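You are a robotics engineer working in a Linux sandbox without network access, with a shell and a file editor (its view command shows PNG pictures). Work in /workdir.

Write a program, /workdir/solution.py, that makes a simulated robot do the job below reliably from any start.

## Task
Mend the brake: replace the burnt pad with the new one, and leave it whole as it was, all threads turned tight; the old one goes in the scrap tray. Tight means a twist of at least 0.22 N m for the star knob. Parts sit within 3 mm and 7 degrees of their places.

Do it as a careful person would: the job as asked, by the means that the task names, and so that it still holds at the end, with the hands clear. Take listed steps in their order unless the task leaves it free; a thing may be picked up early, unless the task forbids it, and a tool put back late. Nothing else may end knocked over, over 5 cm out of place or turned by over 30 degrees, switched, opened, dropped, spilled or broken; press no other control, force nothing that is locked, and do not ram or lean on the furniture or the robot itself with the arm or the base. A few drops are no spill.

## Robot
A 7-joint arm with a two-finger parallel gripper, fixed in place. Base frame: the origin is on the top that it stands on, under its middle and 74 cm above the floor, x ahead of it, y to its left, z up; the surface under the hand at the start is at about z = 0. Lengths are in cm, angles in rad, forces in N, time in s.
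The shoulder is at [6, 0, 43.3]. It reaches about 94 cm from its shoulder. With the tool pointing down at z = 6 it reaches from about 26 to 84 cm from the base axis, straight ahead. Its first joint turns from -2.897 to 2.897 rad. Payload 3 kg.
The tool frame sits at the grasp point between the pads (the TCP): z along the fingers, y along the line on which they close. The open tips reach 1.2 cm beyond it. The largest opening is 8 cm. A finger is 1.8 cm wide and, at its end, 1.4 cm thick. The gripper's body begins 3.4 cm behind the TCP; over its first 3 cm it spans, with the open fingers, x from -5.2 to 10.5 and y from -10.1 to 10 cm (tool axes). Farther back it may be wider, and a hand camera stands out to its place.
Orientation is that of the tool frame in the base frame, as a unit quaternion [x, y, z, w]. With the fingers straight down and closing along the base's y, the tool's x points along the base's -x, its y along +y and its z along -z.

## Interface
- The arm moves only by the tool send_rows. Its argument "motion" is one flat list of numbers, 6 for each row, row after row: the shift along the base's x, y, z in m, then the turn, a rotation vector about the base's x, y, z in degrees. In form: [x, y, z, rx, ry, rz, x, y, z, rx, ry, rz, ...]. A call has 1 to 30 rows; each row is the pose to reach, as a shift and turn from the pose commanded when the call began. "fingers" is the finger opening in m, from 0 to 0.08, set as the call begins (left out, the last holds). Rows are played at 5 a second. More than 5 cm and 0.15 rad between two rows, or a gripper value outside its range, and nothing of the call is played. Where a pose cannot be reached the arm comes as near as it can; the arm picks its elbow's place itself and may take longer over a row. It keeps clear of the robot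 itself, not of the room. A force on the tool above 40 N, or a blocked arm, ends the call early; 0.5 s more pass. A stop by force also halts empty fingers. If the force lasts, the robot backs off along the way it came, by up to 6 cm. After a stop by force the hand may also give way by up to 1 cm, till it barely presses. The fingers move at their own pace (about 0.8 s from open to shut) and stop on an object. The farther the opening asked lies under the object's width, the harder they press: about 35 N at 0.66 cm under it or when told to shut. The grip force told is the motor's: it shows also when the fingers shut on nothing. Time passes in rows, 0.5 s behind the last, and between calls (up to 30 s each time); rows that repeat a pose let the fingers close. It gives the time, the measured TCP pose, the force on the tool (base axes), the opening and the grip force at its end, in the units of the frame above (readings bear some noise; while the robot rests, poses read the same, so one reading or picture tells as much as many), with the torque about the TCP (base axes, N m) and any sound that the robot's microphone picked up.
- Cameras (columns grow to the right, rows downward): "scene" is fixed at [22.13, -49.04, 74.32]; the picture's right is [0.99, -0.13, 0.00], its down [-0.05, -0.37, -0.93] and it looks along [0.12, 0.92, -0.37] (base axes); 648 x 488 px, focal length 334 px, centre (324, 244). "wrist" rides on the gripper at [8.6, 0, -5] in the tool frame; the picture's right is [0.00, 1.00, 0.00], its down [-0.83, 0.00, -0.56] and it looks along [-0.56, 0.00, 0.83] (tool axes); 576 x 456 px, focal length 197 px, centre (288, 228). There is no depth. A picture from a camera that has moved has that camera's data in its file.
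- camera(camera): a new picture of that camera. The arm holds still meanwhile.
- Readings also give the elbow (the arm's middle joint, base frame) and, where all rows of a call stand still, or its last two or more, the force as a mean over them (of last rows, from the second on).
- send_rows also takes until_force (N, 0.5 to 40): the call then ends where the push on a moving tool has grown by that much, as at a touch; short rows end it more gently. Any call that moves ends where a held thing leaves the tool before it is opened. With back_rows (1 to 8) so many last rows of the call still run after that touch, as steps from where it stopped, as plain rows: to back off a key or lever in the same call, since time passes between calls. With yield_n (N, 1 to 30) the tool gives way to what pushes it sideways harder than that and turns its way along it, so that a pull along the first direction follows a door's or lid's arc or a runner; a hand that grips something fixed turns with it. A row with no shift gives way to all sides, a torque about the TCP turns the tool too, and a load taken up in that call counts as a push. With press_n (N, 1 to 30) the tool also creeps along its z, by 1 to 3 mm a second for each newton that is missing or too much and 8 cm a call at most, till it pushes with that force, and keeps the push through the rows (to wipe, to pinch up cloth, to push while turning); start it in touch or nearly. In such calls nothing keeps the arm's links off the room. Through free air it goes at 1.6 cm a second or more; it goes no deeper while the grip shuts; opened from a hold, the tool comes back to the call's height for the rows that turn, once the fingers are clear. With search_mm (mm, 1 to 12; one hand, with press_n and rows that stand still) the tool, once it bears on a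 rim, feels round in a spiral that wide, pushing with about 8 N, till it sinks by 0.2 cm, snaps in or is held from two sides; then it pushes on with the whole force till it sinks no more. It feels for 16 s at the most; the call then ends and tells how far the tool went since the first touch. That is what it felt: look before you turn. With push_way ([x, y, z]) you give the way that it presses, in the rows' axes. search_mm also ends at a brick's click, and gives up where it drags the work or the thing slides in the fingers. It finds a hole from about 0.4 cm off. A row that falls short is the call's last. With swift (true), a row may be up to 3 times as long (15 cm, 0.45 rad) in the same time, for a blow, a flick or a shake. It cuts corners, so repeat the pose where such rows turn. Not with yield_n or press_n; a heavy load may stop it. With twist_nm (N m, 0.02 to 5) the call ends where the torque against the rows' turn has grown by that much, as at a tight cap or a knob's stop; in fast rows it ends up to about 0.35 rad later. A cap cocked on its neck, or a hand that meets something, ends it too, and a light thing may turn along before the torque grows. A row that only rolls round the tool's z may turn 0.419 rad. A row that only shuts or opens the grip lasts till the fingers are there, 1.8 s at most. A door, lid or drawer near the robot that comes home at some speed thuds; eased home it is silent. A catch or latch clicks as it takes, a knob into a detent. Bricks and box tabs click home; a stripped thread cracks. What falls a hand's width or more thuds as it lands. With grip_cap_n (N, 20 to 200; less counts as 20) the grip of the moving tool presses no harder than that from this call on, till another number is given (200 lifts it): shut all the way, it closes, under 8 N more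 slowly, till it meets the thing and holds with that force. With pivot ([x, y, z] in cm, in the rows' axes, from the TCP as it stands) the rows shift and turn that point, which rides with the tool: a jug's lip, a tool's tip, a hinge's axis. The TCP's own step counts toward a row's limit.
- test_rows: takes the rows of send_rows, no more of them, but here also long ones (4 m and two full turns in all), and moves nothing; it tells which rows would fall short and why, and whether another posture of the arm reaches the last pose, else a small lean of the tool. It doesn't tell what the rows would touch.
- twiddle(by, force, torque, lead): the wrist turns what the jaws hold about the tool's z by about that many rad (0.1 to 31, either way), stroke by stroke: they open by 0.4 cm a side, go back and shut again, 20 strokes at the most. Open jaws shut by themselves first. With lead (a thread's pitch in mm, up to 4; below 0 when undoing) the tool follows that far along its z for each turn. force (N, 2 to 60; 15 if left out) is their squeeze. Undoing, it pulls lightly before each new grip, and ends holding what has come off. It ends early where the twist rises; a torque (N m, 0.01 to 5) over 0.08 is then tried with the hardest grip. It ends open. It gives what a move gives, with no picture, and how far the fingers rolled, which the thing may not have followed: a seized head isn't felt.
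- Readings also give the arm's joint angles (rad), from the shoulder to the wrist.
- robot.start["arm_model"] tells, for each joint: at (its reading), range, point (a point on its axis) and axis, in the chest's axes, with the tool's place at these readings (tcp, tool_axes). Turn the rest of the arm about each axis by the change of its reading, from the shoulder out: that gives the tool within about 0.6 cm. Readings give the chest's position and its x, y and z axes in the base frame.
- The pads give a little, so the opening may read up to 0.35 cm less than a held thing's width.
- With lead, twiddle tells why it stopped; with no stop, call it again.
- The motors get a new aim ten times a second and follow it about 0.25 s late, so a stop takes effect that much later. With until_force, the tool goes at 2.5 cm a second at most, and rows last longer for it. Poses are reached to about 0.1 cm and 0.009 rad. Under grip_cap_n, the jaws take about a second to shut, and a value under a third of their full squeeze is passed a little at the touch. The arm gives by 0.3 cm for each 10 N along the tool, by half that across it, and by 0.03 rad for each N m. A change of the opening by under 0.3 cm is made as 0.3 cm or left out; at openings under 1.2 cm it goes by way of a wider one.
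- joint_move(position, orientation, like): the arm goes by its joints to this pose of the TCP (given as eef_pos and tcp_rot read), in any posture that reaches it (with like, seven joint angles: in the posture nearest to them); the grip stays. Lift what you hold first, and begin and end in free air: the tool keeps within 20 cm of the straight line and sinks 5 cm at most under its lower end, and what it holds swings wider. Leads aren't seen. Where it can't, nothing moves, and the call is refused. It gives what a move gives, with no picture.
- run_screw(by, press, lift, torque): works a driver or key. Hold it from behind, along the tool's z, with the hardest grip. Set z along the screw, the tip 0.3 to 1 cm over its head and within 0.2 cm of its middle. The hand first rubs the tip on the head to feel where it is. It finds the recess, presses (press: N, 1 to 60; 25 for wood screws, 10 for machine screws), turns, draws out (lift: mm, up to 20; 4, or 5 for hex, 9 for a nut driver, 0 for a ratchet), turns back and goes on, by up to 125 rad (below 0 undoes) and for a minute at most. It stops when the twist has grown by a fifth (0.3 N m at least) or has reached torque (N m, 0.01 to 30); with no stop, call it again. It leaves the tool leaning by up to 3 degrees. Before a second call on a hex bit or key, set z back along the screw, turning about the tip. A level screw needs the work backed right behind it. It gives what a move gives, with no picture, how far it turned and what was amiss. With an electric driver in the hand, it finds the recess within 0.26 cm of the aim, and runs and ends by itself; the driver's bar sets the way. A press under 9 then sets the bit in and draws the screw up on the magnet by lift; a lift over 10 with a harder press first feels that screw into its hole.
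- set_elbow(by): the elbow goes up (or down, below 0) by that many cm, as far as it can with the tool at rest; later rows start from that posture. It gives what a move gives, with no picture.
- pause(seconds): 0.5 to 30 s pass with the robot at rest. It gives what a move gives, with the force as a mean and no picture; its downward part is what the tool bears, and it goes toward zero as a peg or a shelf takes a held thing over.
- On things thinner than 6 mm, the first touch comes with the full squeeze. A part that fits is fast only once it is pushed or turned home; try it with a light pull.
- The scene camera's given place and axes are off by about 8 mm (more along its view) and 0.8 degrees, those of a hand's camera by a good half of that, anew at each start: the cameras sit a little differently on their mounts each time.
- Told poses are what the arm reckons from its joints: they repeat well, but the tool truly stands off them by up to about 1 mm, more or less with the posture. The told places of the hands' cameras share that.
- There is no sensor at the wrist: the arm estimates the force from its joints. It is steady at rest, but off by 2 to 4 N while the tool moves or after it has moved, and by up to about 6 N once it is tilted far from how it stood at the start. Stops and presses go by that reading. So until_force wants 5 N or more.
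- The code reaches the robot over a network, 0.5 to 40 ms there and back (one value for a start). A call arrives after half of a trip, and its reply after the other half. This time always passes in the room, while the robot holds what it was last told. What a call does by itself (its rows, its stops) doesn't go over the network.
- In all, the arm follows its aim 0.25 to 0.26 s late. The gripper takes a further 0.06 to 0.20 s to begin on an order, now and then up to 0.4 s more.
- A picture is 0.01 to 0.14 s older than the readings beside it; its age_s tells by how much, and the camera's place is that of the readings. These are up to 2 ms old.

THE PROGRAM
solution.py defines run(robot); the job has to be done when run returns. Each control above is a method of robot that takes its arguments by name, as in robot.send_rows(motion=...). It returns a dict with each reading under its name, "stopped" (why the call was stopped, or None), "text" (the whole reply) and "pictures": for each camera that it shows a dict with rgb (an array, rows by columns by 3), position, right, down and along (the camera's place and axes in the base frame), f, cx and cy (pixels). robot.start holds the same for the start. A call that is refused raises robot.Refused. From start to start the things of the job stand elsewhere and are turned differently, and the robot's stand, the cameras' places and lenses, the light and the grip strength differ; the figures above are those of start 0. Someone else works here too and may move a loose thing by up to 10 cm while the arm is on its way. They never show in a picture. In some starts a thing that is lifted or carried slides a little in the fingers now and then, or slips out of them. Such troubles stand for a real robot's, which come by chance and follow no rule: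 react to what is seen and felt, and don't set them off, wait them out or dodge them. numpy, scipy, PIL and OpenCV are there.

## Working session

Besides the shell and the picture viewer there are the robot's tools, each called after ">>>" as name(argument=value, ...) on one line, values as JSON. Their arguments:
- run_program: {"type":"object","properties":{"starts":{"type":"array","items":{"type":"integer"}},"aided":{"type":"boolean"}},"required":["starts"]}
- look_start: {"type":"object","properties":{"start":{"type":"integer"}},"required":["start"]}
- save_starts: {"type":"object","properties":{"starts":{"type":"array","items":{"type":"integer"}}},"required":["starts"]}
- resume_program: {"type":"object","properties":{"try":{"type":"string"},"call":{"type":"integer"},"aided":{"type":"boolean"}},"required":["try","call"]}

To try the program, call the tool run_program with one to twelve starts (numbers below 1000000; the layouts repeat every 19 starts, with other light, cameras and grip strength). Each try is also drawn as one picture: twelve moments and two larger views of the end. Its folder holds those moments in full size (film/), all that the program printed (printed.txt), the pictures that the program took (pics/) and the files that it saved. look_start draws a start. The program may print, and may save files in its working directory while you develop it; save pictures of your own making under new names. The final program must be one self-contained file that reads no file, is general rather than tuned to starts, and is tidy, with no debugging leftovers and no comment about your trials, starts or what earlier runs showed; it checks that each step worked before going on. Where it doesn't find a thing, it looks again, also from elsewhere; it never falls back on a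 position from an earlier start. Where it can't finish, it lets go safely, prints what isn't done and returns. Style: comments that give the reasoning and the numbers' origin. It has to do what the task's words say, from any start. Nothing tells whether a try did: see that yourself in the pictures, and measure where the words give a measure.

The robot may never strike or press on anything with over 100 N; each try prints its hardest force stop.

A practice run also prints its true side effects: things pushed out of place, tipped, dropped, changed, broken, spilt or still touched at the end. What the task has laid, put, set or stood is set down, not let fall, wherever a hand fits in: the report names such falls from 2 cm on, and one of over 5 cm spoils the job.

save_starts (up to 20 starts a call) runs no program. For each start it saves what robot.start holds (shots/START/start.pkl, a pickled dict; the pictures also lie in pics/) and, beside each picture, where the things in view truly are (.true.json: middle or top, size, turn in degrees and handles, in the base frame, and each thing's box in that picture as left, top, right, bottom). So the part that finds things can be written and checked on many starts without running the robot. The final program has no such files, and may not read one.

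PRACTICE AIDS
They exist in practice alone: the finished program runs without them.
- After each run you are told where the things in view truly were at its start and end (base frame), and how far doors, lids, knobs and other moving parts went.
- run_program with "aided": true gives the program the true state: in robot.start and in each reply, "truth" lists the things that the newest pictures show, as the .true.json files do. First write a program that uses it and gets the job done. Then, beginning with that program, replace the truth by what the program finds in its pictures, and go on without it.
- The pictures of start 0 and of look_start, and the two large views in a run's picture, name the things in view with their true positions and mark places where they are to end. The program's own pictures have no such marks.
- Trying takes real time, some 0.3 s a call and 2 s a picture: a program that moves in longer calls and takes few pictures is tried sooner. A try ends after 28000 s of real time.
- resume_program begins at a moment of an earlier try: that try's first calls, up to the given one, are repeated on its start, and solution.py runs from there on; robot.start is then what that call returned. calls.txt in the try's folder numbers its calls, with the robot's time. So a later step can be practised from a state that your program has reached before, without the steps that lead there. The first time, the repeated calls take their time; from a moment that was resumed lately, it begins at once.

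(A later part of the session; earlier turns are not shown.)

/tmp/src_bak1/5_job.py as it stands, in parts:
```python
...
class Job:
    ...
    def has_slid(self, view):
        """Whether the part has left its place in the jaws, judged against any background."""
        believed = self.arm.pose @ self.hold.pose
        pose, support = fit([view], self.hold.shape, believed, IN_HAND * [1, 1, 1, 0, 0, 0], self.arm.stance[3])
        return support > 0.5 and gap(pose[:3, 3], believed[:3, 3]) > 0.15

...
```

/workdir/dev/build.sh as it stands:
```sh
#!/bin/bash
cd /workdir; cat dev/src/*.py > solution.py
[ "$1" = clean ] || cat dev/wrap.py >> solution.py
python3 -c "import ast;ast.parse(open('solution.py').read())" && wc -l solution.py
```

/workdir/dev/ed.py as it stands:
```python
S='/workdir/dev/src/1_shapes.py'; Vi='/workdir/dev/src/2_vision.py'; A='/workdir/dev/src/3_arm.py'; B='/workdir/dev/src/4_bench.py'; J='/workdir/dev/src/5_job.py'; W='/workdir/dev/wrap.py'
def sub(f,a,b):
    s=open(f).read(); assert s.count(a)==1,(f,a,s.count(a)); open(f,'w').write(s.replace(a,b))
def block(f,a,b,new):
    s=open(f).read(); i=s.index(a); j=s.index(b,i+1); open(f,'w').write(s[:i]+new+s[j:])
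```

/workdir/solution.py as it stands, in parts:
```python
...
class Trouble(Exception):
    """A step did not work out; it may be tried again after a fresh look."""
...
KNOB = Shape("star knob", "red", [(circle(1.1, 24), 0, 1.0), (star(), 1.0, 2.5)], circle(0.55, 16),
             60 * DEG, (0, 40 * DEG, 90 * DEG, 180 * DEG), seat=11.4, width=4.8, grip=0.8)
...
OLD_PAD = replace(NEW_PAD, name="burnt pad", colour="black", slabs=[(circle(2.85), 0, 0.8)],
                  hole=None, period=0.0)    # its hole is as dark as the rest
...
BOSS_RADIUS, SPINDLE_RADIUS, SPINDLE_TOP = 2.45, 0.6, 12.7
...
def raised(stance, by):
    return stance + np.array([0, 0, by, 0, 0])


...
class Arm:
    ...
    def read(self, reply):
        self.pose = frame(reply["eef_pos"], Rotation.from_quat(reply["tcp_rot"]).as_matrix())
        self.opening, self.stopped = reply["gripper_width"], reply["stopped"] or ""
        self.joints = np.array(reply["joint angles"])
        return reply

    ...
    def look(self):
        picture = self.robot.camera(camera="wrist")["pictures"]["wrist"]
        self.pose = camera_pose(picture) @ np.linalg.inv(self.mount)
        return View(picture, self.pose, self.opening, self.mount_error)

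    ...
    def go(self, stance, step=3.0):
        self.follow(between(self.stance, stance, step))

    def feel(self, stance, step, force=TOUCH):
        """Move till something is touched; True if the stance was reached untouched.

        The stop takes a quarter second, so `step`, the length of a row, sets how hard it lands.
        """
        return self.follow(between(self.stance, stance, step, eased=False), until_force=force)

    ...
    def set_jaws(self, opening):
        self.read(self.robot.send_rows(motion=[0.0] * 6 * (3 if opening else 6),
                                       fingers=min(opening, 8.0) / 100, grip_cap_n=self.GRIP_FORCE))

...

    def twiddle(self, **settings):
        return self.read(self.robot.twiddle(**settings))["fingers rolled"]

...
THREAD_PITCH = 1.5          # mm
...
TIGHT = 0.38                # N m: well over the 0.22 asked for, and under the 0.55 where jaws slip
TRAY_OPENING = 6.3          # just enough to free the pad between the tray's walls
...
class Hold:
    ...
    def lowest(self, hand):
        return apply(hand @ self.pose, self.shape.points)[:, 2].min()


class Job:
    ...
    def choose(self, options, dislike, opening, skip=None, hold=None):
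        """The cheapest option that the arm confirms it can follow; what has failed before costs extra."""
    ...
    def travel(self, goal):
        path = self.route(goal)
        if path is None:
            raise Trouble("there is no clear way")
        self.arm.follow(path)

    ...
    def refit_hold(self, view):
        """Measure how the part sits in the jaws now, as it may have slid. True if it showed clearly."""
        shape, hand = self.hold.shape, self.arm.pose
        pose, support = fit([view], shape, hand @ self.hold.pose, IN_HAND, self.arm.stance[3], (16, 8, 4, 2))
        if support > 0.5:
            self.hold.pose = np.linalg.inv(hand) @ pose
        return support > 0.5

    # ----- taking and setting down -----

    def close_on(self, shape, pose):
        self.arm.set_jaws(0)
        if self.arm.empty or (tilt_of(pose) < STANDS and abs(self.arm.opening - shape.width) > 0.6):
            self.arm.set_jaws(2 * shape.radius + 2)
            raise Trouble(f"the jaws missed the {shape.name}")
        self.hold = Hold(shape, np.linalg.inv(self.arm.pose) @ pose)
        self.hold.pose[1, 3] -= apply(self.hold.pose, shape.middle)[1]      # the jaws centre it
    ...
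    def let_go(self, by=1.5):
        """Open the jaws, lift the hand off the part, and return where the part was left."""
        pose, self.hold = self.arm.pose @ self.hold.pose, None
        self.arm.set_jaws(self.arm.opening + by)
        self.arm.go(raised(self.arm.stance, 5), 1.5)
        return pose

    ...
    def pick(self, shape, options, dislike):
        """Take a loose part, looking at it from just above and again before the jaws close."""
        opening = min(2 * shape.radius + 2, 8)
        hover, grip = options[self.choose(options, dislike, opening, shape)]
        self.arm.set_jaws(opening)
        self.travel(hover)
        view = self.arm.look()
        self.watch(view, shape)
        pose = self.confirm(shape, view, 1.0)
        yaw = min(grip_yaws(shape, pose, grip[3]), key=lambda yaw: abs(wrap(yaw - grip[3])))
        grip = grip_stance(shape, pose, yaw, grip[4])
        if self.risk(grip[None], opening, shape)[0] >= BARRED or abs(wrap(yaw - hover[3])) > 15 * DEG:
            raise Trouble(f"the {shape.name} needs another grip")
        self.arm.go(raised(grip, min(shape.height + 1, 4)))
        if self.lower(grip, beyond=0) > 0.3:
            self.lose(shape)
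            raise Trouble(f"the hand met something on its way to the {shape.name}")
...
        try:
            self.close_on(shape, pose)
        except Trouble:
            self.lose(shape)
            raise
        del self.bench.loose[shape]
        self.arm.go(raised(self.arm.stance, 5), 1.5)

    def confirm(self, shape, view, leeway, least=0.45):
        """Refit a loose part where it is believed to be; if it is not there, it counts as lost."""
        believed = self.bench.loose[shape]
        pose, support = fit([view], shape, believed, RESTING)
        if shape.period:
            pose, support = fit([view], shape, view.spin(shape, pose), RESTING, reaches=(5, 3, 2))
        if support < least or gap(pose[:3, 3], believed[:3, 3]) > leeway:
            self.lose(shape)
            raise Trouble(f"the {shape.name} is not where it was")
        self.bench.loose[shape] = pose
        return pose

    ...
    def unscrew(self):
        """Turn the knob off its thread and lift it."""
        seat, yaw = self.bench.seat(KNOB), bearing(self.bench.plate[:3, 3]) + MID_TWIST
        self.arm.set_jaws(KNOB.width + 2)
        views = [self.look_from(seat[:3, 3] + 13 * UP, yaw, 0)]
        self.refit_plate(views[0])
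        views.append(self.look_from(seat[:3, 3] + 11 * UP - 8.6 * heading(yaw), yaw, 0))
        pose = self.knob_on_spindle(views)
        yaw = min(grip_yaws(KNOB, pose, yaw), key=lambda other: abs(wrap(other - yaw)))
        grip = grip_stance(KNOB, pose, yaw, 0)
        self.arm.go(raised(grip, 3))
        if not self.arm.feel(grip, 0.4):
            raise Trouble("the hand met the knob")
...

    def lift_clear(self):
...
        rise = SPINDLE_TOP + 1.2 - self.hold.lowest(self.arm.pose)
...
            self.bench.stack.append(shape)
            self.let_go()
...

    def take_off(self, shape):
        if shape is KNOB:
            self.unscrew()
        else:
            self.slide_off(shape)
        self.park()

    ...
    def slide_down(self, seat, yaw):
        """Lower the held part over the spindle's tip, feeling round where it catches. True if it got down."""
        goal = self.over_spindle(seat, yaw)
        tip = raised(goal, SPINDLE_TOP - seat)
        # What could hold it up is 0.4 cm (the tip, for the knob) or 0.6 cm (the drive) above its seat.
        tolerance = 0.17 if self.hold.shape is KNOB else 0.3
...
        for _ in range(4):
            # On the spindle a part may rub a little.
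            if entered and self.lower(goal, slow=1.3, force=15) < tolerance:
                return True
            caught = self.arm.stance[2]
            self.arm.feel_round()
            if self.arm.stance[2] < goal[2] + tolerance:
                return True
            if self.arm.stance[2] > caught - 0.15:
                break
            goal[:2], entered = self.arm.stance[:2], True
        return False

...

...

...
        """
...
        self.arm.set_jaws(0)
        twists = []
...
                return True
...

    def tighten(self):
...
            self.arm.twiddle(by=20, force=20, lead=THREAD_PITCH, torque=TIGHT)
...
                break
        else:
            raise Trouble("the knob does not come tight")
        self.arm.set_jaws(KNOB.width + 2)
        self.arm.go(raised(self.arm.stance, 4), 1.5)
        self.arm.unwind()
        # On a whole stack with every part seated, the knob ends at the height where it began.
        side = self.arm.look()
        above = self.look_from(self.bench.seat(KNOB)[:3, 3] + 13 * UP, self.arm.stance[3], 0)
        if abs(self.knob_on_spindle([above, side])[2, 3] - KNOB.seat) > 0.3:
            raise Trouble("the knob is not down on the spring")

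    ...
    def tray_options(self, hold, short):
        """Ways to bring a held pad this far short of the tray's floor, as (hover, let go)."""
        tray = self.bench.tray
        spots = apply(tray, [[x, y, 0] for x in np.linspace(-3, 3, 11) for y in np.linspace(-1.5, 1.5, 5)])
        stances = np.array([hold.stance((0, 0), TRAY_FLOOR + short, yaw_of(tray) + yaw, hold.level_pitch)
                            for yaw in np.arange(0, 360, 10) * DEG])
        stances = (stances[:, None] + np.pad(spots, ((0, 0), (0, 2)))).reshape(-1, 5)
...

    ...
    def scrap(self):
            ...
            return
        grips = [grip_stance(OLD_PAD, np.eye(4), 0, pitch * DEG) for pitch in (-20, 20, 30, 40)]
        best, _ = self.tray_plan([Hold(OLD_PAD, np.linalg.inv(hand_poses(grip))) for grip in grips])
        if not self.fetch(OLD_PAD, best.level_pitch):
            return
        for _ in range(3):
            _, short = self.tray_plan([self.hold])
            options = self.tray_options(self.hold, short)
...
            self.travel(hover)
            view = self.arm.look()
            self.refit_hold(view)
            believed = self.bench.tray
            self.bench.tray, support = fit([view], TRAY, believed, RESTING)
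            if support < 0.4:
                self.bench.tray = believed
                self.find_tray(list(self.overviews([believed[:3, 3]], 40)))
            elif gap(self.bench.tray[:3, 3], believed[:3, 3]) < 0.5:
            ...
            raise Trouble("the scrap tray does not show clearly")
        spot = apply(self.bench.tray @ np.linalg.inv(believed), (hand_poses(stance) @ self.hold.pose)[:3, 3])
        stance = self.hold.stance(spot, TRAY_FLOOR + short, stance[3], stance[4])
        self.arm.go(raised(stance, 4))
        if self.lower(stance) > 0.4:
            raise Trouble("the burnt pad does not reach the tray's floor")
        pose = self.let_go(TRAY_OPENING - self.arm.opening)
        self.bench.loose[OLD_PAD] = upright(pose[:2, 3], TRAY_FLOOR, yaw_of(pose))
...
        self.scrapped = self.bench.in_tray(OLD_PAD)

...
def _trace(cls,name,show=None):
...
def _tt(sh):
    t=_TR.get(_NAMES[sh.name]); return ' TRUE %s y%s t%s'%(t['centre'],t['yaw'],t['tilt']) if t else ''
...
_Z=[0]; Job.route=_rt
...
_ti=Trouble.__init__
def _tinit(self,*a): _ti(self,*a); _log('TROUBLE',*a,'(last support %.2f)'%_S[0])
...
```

```bash
cd /workdir; cat > /tmp/e.py <<'EOF'
exec(open('/workdir/dev/ed.py').read())
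sub(A,'''    def twiddle(self''','''    def nudge(self, degrees):
        """Turn a little about the vertical, and return the torque about it."""
        rows = [0, 0, 0, 0, 0, degrees / 2, 0, 0, 0, 0, 0, degrees]
        return self.read(self.robot.send_rows(motion=rows))["wrist_torque"][2]

    def twiddle(self''')
block(J,'    def has_slid(','    # ----- taking and setting','')
sub(J,'''            if self.has_slid(self.arm.look()):
                continue
''','')
sub(J,'''        self.arm.go(raised(tip, 0.7), 0.3)
        self.arm.go(raised(tip, 0.3), 0.15)
        entered = self.hold.shape is KNOB or self.arm.feel(raised(tip, -0.7), 0.12)
''','''        heights = (0.7, 0.3) if self.hold.shape is KNOB else (0.7, 0.3, -0.7)
        entered = all(self.arm.feel(raised(tip, height), 0.12) for height in heights)
''')
sub(J,"# The last millimetres go as slowly as the descent, so the tracking error stays the same.","# Each of these slow stages takes out the tracking error that the one before has left.")
block(J,'    def lift_clear(','    def take_off(','''    def lift_clear(self):
        """Raise the held part straight up till it is clear of the spindle's tip; if it sticks, leave it."""
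        start, shape = self.arm.stance, self.hold.shape
        rise = SPINDLE_TOP + 1.2 - self.hold.lowest(self.arm.pose)
        stages = ((min(rise, 0.8), 0.12), (rise, 0.4))
        if rise > 0 and not all(self.arm.feel(raised(start, by), step, force=20) for by, step in stages):
            self.bench.stack.append(shape)
            self.let_go()
            raise Trouble(f"the {shape.name} sticks on the spindle")

''')
block(J,'    def tighten(','''        self.arm.set_jaws(KNOB.width + 2)
        self.arm.go(raised(self.arm.stance, 4), 1.5)''','''    def draw_tight(self):
        """Turn the knob on in steps of 2 degrees till its twist is measured. True if it was.

        The twist grows by about 0.025 N m a degree. Single readings scatter by 0.15 N m while the
        jaws grip, so several are averaged, against the reading after the same step with open jaws.
        """
        self.arm.nudge(2)
        idle = self.arm.nudge(-2)
        self.arm.set_jaws(0)
        twists = []
        for _ in range(15):
            twists.append(self.arm.nudge(-2) - idle)
            if len(twists) >= 4 and np.mean(twists[-4:]) > TIGHT:
                return True
        return np.mean(twists[-8:]) > 0.3       # weak jaws slip a little short of the aim

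    def tighten(self):
        """Screw the knob down till it resists, then draw it tight."""
        for _ in range(6):      # six turns bring it down, and a call makes two and a half
            self.arm.twiddle(by=20, force=20, lead=THREAD_PITCH, torque=TIGHT)
            if self.arm.empty:
                raise Trouble("the jaws lost the knob")
            if self.arm.stopped and self.draw_tight():
                break
        else:
            raise Trouble("the knob does not come tight")
''')
sub(J,"return np.stack([raised(stances, 7), stances], 1)","return np.stack([raised(stances, 9), stances], 1)")
sub(J,'''            _, stance = options[self.choose(options, 0.0, TRAY_OPENING, hold=self.hold)]
            self.travel(raised(stance, 13))''','''            hover, stance = options[self.choose(options, 0.0, TRAY_OPENING, hold=self.hold)]
            self.travel(hover)''')
sub(J,"self.confirm(shape, self.arm.look(), 0.4, 0.3)","self.confirm(shape, self.arm.look(), 0.4, 0.2)     # in the hand's shadow, fewer edges show")
sub(J,"def confirm(self, shape, view, leeway, least=0.5)","def confirm(self, shape, view, leeway, least=0.45)")
sub(J,"self.confirm(OLD_PAD, self.arm.look(), 1.5, 0.3)","self.confirm(OLD_PAD, self.arm.look(), 1.5, 0.25)")
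sub(W,"""_trace(Job,'has_slid',lambda s,r,v:'%s s%.2f'%(r,_S[0])+_tt(s.hold.shape))
""","""_trace(Arm,'nudge',lambda s,r,d:'%s %.2f w%.2f'%(d,r,s.opening))
""")
EOF
python3 /tmp/e.py && dev/build.sh; grep -n "TIGHT =" solution.py
```

```text
1680 solution.py
806:TIGHT = 0.38                # N m: well over the 0.22 asked for, and under the 0.55 where jaws slip
```

>>> run_program(starts=[18,19,22,25,31,33,34,35,36,26], aided=true)

```text
start 18: the program ran to its end; ended at 861 s after 327 calls; force stops 0; side effects: none; picture: runs/034_start18/film.png
truly, at the start (base frame, cm): new pad middle [27.2, 73.1, 0.5], turned -112.0 degrees; brake hub middle [15.5, 55.0, 5.6], turned -90.0 degrees; brass thrust ring middle [15.5, 55.0, 7.7], turned -90.0 degrees; yellow spring middle [15.5, 55.0, 9.8], turned -90.0 degrees; star knob middle [15.5, 55.0, 12.6], turned -90.0 degrees; burnt pad middle [15.5, 55.0, 3.4], turned -90.0 degrees; scrap tray top [20.0, 28.0, 0.3], turned 90.0 degrees
truly, at the end (base frame, cm): brake hub middle [15.5, 55.0, 5.6], turned -89.0 degrees; yellow spring middle [15.5, 55.1, 9.8], turned -90.0 degrees; star knob middle [15.5, 55.0, 12.6], turned -149.0 degrees; burnt pad middle [20.6, 28.1, 0.9], turned 139.0 degrees; scrap tray top [20.0, 28.0, 0.3], turned 90.0 degrees; scrap tray middle [20.0, 28.0, 1.5], turned -90.0 degrees; leaflet middle [48.9, 78.9, 13.3], turned -84.0 degrees
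The brake is mended.

start 19: the program ran to its end; ended at 929 s after 355 calls; force stops 0; side effects: none; picture: runs/034_start19/film.png
truly, at the start (base frame, cm): new pad middle [28.4, 62.7, 0.5], turned 165.0 degrees; brake hub middle [15.5, 55.0, 5.6], turned -90.0 degrees; brass thrust ring middle [15.5, 55.0, 7.7], turned -90.0 degrees; yellow spring middle [15.5, 55.0, 9.8], turned -90.0 degrees; star knob middle [15.5, 55.0, 12.6], turned -90.0 degrees; burnt pad middle [15.5, 55.0, 3.4], turned -90.0 degrees; scrap tray top [20.0, 28.0, 0.3], turned 90.0 degrees; scrap tray middle [20.0, 28.0, 1.5], turned -90.0 degrees
truly, at the end (base frame, cm): new pad middle [15.5, 55.0, 3.4], turned 180.0 degrees; brake hub middle [15.5, 55.0, 5.6], turned -90.0 degrees; yellow spring middle [15.5, 54.9, 9.8], turned -91.0 degrees; star knob middle [15.5, 55.0, 12.6], turned -144.0 degrees; burnt pad middle [20.7, 28.1, 0.9], turned 19.0 degrees; scrap tray top [20.0, 28.0, 0.3], turned 90.0 degrees; scrap tray middle [20.0, 28.0, 1.5], turned -90.0 degrees
The brake is mended.

start 22: the program ran to its end; ended at 906 s after 463 calls; force stops 0; side effects: brk knob on the floor; picture: runs/034_start22/film.png
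truly, at the start (base frame, cm): new pad middle [27.9, 44.3, 0.5], turned 109.0 degrees; brake hub middle [10.5, 50.0, 5.6], turned -90.0 degrees; star knob middle [10.5, 50.0, 12.6], turned -90.0 degrees; scrap tray top [15.0, 23.0, 0.3], turned 90.0 degrees; trial roll middle [54.0, -5.0, 4.9], turned -60.0 degrees
truly, at the end (base frame, cm): new pad middle [10.5, 50.0, 3.5], turned -88.0 degrees; brake hub middle [10.5, 50.0, 5.6], turned -90.0 degrees; brass thrust ring middle [10.5, 50.0, 7.8], turned -90.0 degrees; yellow spring middle [10.6, 50.0, 9.8], turned -73.0 degrees; star knob middle [-208.2, 49.3, -71.6], turned -152.0 degrees; burnt pad middle [14.8, 26.1, 0.9], turned -148.0 degrees; scrap tray top [14.9, 23.2, 0.3], turned 90.0 degrees; scrap tray middle [14.9, 23.2, 1.5], turned -90.0 degrees; leaflet middle [29.8, 85.1, 13.3], turned -91.0 degrees
Not done: the star knob is not fitted

start 25: the program ran to its end; ended at 945 s after 379 calls; force stops 0; side effects: none; picture: runs/034_start25/film.png
truly, at the start (base frame, cm): new pad middle [27.1, -46.0, 0.5], turned -83.0 degrees; brake hub middle [31.5, -39.2, 5.6], turned 135.0 degrees; brass thrust ring middle [31.5, -39.2, 7.7], turned 135.0 degrees; yellow spring middle [31.5, -39.2, 9.8], turned 135.0 degrees; star knob middle [31.5, -39.2, 12.6], turned 135.0 degrees; burnt pad middle [31.5, -39.2, 3.4], turned 135.0 degrees; scrap tray top [9.2, -23.3, 0.3], turned -45.0 degrees
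truly, at the end (base frame, cm): new pad middle [31.5, -39.2, 3.4], turned -133.0 degrees; brake hub middle [31.4, -39.2, 5.6], turned 137.0 degrees; brass thrust ring middle [31.5, -39.3, 7.7], turned 123.0 degrees; yellow spring middle [31.5, -39.3, 9.8], turned 125.0 degrees; star knob middle [31.5, -39.2, 12.6], turned 75.0 degrees; burnt pad middle [8.9, -23.9, 0.9], turned -15.0 degrees; scrap tray top [9.2, -23.3, 0.3], turned -45.0 degrees; scrap tray middle [9.2, -23.3, 1.5], turned 135.0 degrees; leaflet middle [17.4, -75.0, 13.3], turned 137.0 degrees
The brake is mended.

start 31: the program ran to its end; ended at 910 s after 325 calls; force stops 0; side effects: none; picture: runs/034_start31/film.png
truly, at the start (base frame, cm): new pad middle [29.9, 48.6, 0.5], turned 122.0 degrees; brake hub middle [10.5, 50.0, 5.6], turned -90.0 degrees; brass thrust ring middle [10.5, 50.0, 7.7], turned -90.0 degrees; yellow spring middle [10.5, 50.0, 9.8], turned -90.0 degrees; star knob middle [10.5, 50.0, 12.6], turned -90.0 degrees; burnt pad middle [10.5, 50.0, 3.4], turned -90.0 degrees; scrap tray top [15.0, 23.0, 0.3], turned 90.0 degrees; scrap tray middle [15.0, 23.0, 1.5], turned -90.0 degrees
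truly, at the end (base frame, cm): brake hub middle [10.5, 50.0, 5.6], turned -90.0 degrees; yellow spring middle [10.5, 50.0, 9.8], turned -91.0 degrees; star knob middle [10.5, 50.0, 12.6], turned -151.0 degrees; burnt pad middle [15.0, 26.1, 0.9], turned 106.0 degrees; scrap tray top [15.0, 23.0, 0.3], turned 90.0 degrees; scrap tray middle [15.0, 23.0, 1.5], turned -90.0 degrees
The brake is mended.

start 33: the program ran to its end; ended at 883 s after 329 calls; force stops 0; side effects: none; picture: runs/034_start33/film.png
truly, at the start (base frame, cm): new pad middle [30.4, 18.6, 0.5], turned -138.0 degrees; brake hub middle [55.0, 15.5, 5.6], turned 0.0 degrees; brass thrust ring middle [55.0, 15.5, 7.7], turned 0.0 degrees; yellow spring middle [55.0, 15.5, 9.8], turned 0.0 degrees; star knob middle [55.0, 15.5, 12.6], turned 0.0 degrees; burnt pad middle [55.0, 15.5, 3.4], turned 0.0 degrees; scrap tray top [82.0, 20.0, 0.3], turned 180.0 degrees; leaflet middle [40.4, 50.2, 13.3], turned 18.0 degrees
truly, at the end (base frame, cm): new pad middle [55.0, 15.5, 3.4], turned -90.0 degrees; brake hub middle [55.1, 15.4, 5.6], turned -90.0 degrees; brass thrust ring middle [55.0, 15.5, 7.7], turned 0.0 degrees; yellow spring middle [55.0, 15.5, 9.8], turned -1.0 degrees; star knob middle [55.0, 15.5, 12.6], turned -25.0 degrees; burnt pad middle [81.9, 19.9, 0.9], turned -164.0 degrees; scrap tray top [82.0, 20.0, 0.3], turned 180.0 degrees; scrap tray middle [82.0, 20.0, 1.5], turned 0.0 degrees; leaflet middle [40.4, 50.2, 13.3], turned 18.0 degrees
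The brake is mended.

start 34: the program ran to its end; ended at 863 s after 328 calls; force stops 0; side effects: none; picture: runs/034_start34/film.png
truly, at the start (base frame, cm): new pad middle [23.5, 52.3, 0.5], turned -3.0 degrees; brake hub middle [10.5, 55.0, 5.6], turned -90.0 degrees; yellow spring middle [10.5, 55.0, 9.8], turned -90.0 degrees; star knob middle [10.5, 55.0, 12.6], turned -90.0 degrees; burnt pad middle [10.5, 55.0, 3.4], turned -90.0 degrees; scrap tray top [15.0, 28.0, 0.3], turned 90.0 degrees; scrap tray middle [15.0, 28.0, 1.5], turned -90.0 degrees
truly, at the end (base frame, cm): new pad middle [10.5, 54.9, 3.4], turned 0.0 degrees; brake hub middle [10.4, 55.0, 5.6], turned -90.0 degrees; yellow spring middle [10.4, 55.0, 9.8], turned -90.0 degrees; star knob middle [10.5, 55.0, 12.6], turned -143.0 degrees; burnt pad middle [15.8, 28.7, 0.9], turned 140.0 degrees; scrap tray top [15.0, 28.0, 0.3], turned 90.0 degrees; scrap tray middle [15.0, 28.0, 1.5], turned -90.0 degrees; leaflet middle [40.0, 83.3, 13.3], turned -79.0 degrees
The brake is mended.

start 35: the program ran to its end; ended at 899 s after 326 calls; force stops 0; side effects: none; picture: runs/034_start35/film.png
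truly, at the start (base frame, cm): new pad middle [19.2, 68.4, 0.5], turned -7.0 degrees; brake hub middle [15.5, 55.0, 5.6], turned -90.0 degrees; brass thrust ring middle [15.5, 55.0, 7.7], turned -90.0 degrees; yellow spring middle [15.5, 55.0, 9.8], turned -90.0 degrees; star knob middle [15.5, 55.0, 12.6], turned -90.0 degrees; burnt pad middle [15.5, 55.0, 3.4], turned -90.0 degrees; scrap tray top [20.0, 28.0, 0.3], turned 90.0 degrees; scrap tray middle [20.0, 28.0, 1.5], turned -90.0 degrees
truly, at the end (base frame, cm): brake hub middle [15.5, 55.0, 5.6], turned -89.0 degrees; yellow spring middle [15.5, 55.1, 9.8], turned -91.0 degrees; star knob middle [15.5, 55.0, 12.6], turned -147.0 degrees; burnt pad middle [20.4, 28.1, 0.9], turned 139.0 degrees; scrap tray top [20.0, 28.0, 0.3], turned 90.0 degrees; scrap tray middle [20.0, 28.0, 1.5], turned -90.0 degrees
The brake is mended.

start 36: the program crashed; ended at 35 s after 29 calls; force stops 0; side effects: none; picture: runs/034_start36/film.png
truly, at the start (base frame, cm): new pad middle [68.9, 33.1, 0.5], turned -164.0 degrees; brake hub middle [39.2, 24.4, 5.6], turned -135.0 degrees; brass thrust ring middle [39.2, 24.4, 7.7], turned -135.0 degrees; yellow spring middle [39.2, 24.4, 9.8], turned -135.0 degrees; star knob middle [39.2, 24.4, 12.6], turned -135.0 degrees; burnt pad middle [39.2, 24.4, 3.4], turned -135.0 degrees; scrap tray top [23.3, 2.1, 0.3], turned 45.0 degrees; leaflet middle [83.1, 14.7, 13.3], turned -126.0 degrees
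truly, at the end (base frame, cm): new pad middle [68.9, 33.1, 0.5], turned -164.0 degrees; brake hub middle [39.2, 24.4, 5.6], turned -135.0 degrees; brass thrust ring middle [39.2, 24.4, 7.7], turned -135.0 degrees; yellow spring middle [39.2, 24.4, 9.8], turned -135.0 degrees; star knob middle [39.2, 24.4, 12.6], turned -135.0 degrees; burnt pad middle [39.2, 24.4, 3.4], turned -135.0 degrees; scrap tray top [23.3, 2.1, 0.3], turned 45.0 degrees; scrap tray middle [23.3, 2.1, 1.5], turned -135.0 degrees
Traceback (most recent call last):
  File "solution.py", line 1680, in run
    t=_time.process_time(); _run(_R(robot)); _log('END cpu %.0f'%(_time.process_time()-t))
                            ~~~~^^^^^^^^^^^
  File "solution.py", line 1600, in run
    failures = 0 if attempt(job.step) else failures + 1
                    ~~~~~~~^^^^^^^^^^
  File "solution.py", line 1590, in attempt
    action()
    ~~~~~~^^
  File "solution.py", line 1544, in step
    self.retrieve(next(iter(self.lost)))
    ~~~~~~~~~~~~~^^^^^^^^^^^^^^^^^^^^^^^
  File "solution.py", line 1636, in f
    r=g(self,*a,**k)
  File "solution.py", line 1064, in retrieve
    if gap(self.lost[shape], self.bench.plate[:3, 3]) < 2.5 and shape.seat == BUILD_ORDER[len(stack)].seat:
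                                                                              ~~~~~~~~~~~^^^^^^^^^^^^
IndexError: list index out of range

start 26: the program ran to its end; ended at 934 s after 333 calls; force stops 0; side effects: none; picture: runs/034_start26/film.png
truly, at the start (base frame, cm): new pad middle [49.6, 45.4, 0.5], turned 165.0 degrees; brake hub middle [46.3, 24.4, 5.6], turned -135.0 degrees; brass thrust ring middle [46.3, 24.4, 7.7], turned -135.0 degrees; yellow spring middle [46.3, 24.4, 9.8], turned -135.0 degrees; star knob middle [46.3, 24.4, 12.6], turned -135.0 degrees; burnt pad middle [46.3, 24.4, 3.4], turned -135.0 degrees; scrap tray top [30.4, 2.1, 0.3], turned 45.0 degrees; scrap tray middle [30.4, 2.1, 1.5], turned -135.0 degrees
truly, at the end (base frame, cm): brake hub middle [46.3, 24.3, 5.6], turned 60.0 degrees; brass thrust ring middle [46.3, 24.4, 7.7], turned -135.0 degrees; yellow spring middle [46.4, 24.4, 9.8], turned -135.0 degrees; star knob middle [46.3, 24.4, 12.6], turned -24.0 degrees; burnt pad middle [30.3, 2.0, 0.9], turned 71.0 degrees; scrap tray top [30.4, 2.1, 0.3], turned 45.0 degrees; leaflet middle [81.8, 21.8, 13.3], turned -148.0 degrees; scrap tray middle [30.4, 2.1, 1.5], turned -135.0 degrees
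The brake is mended.
```

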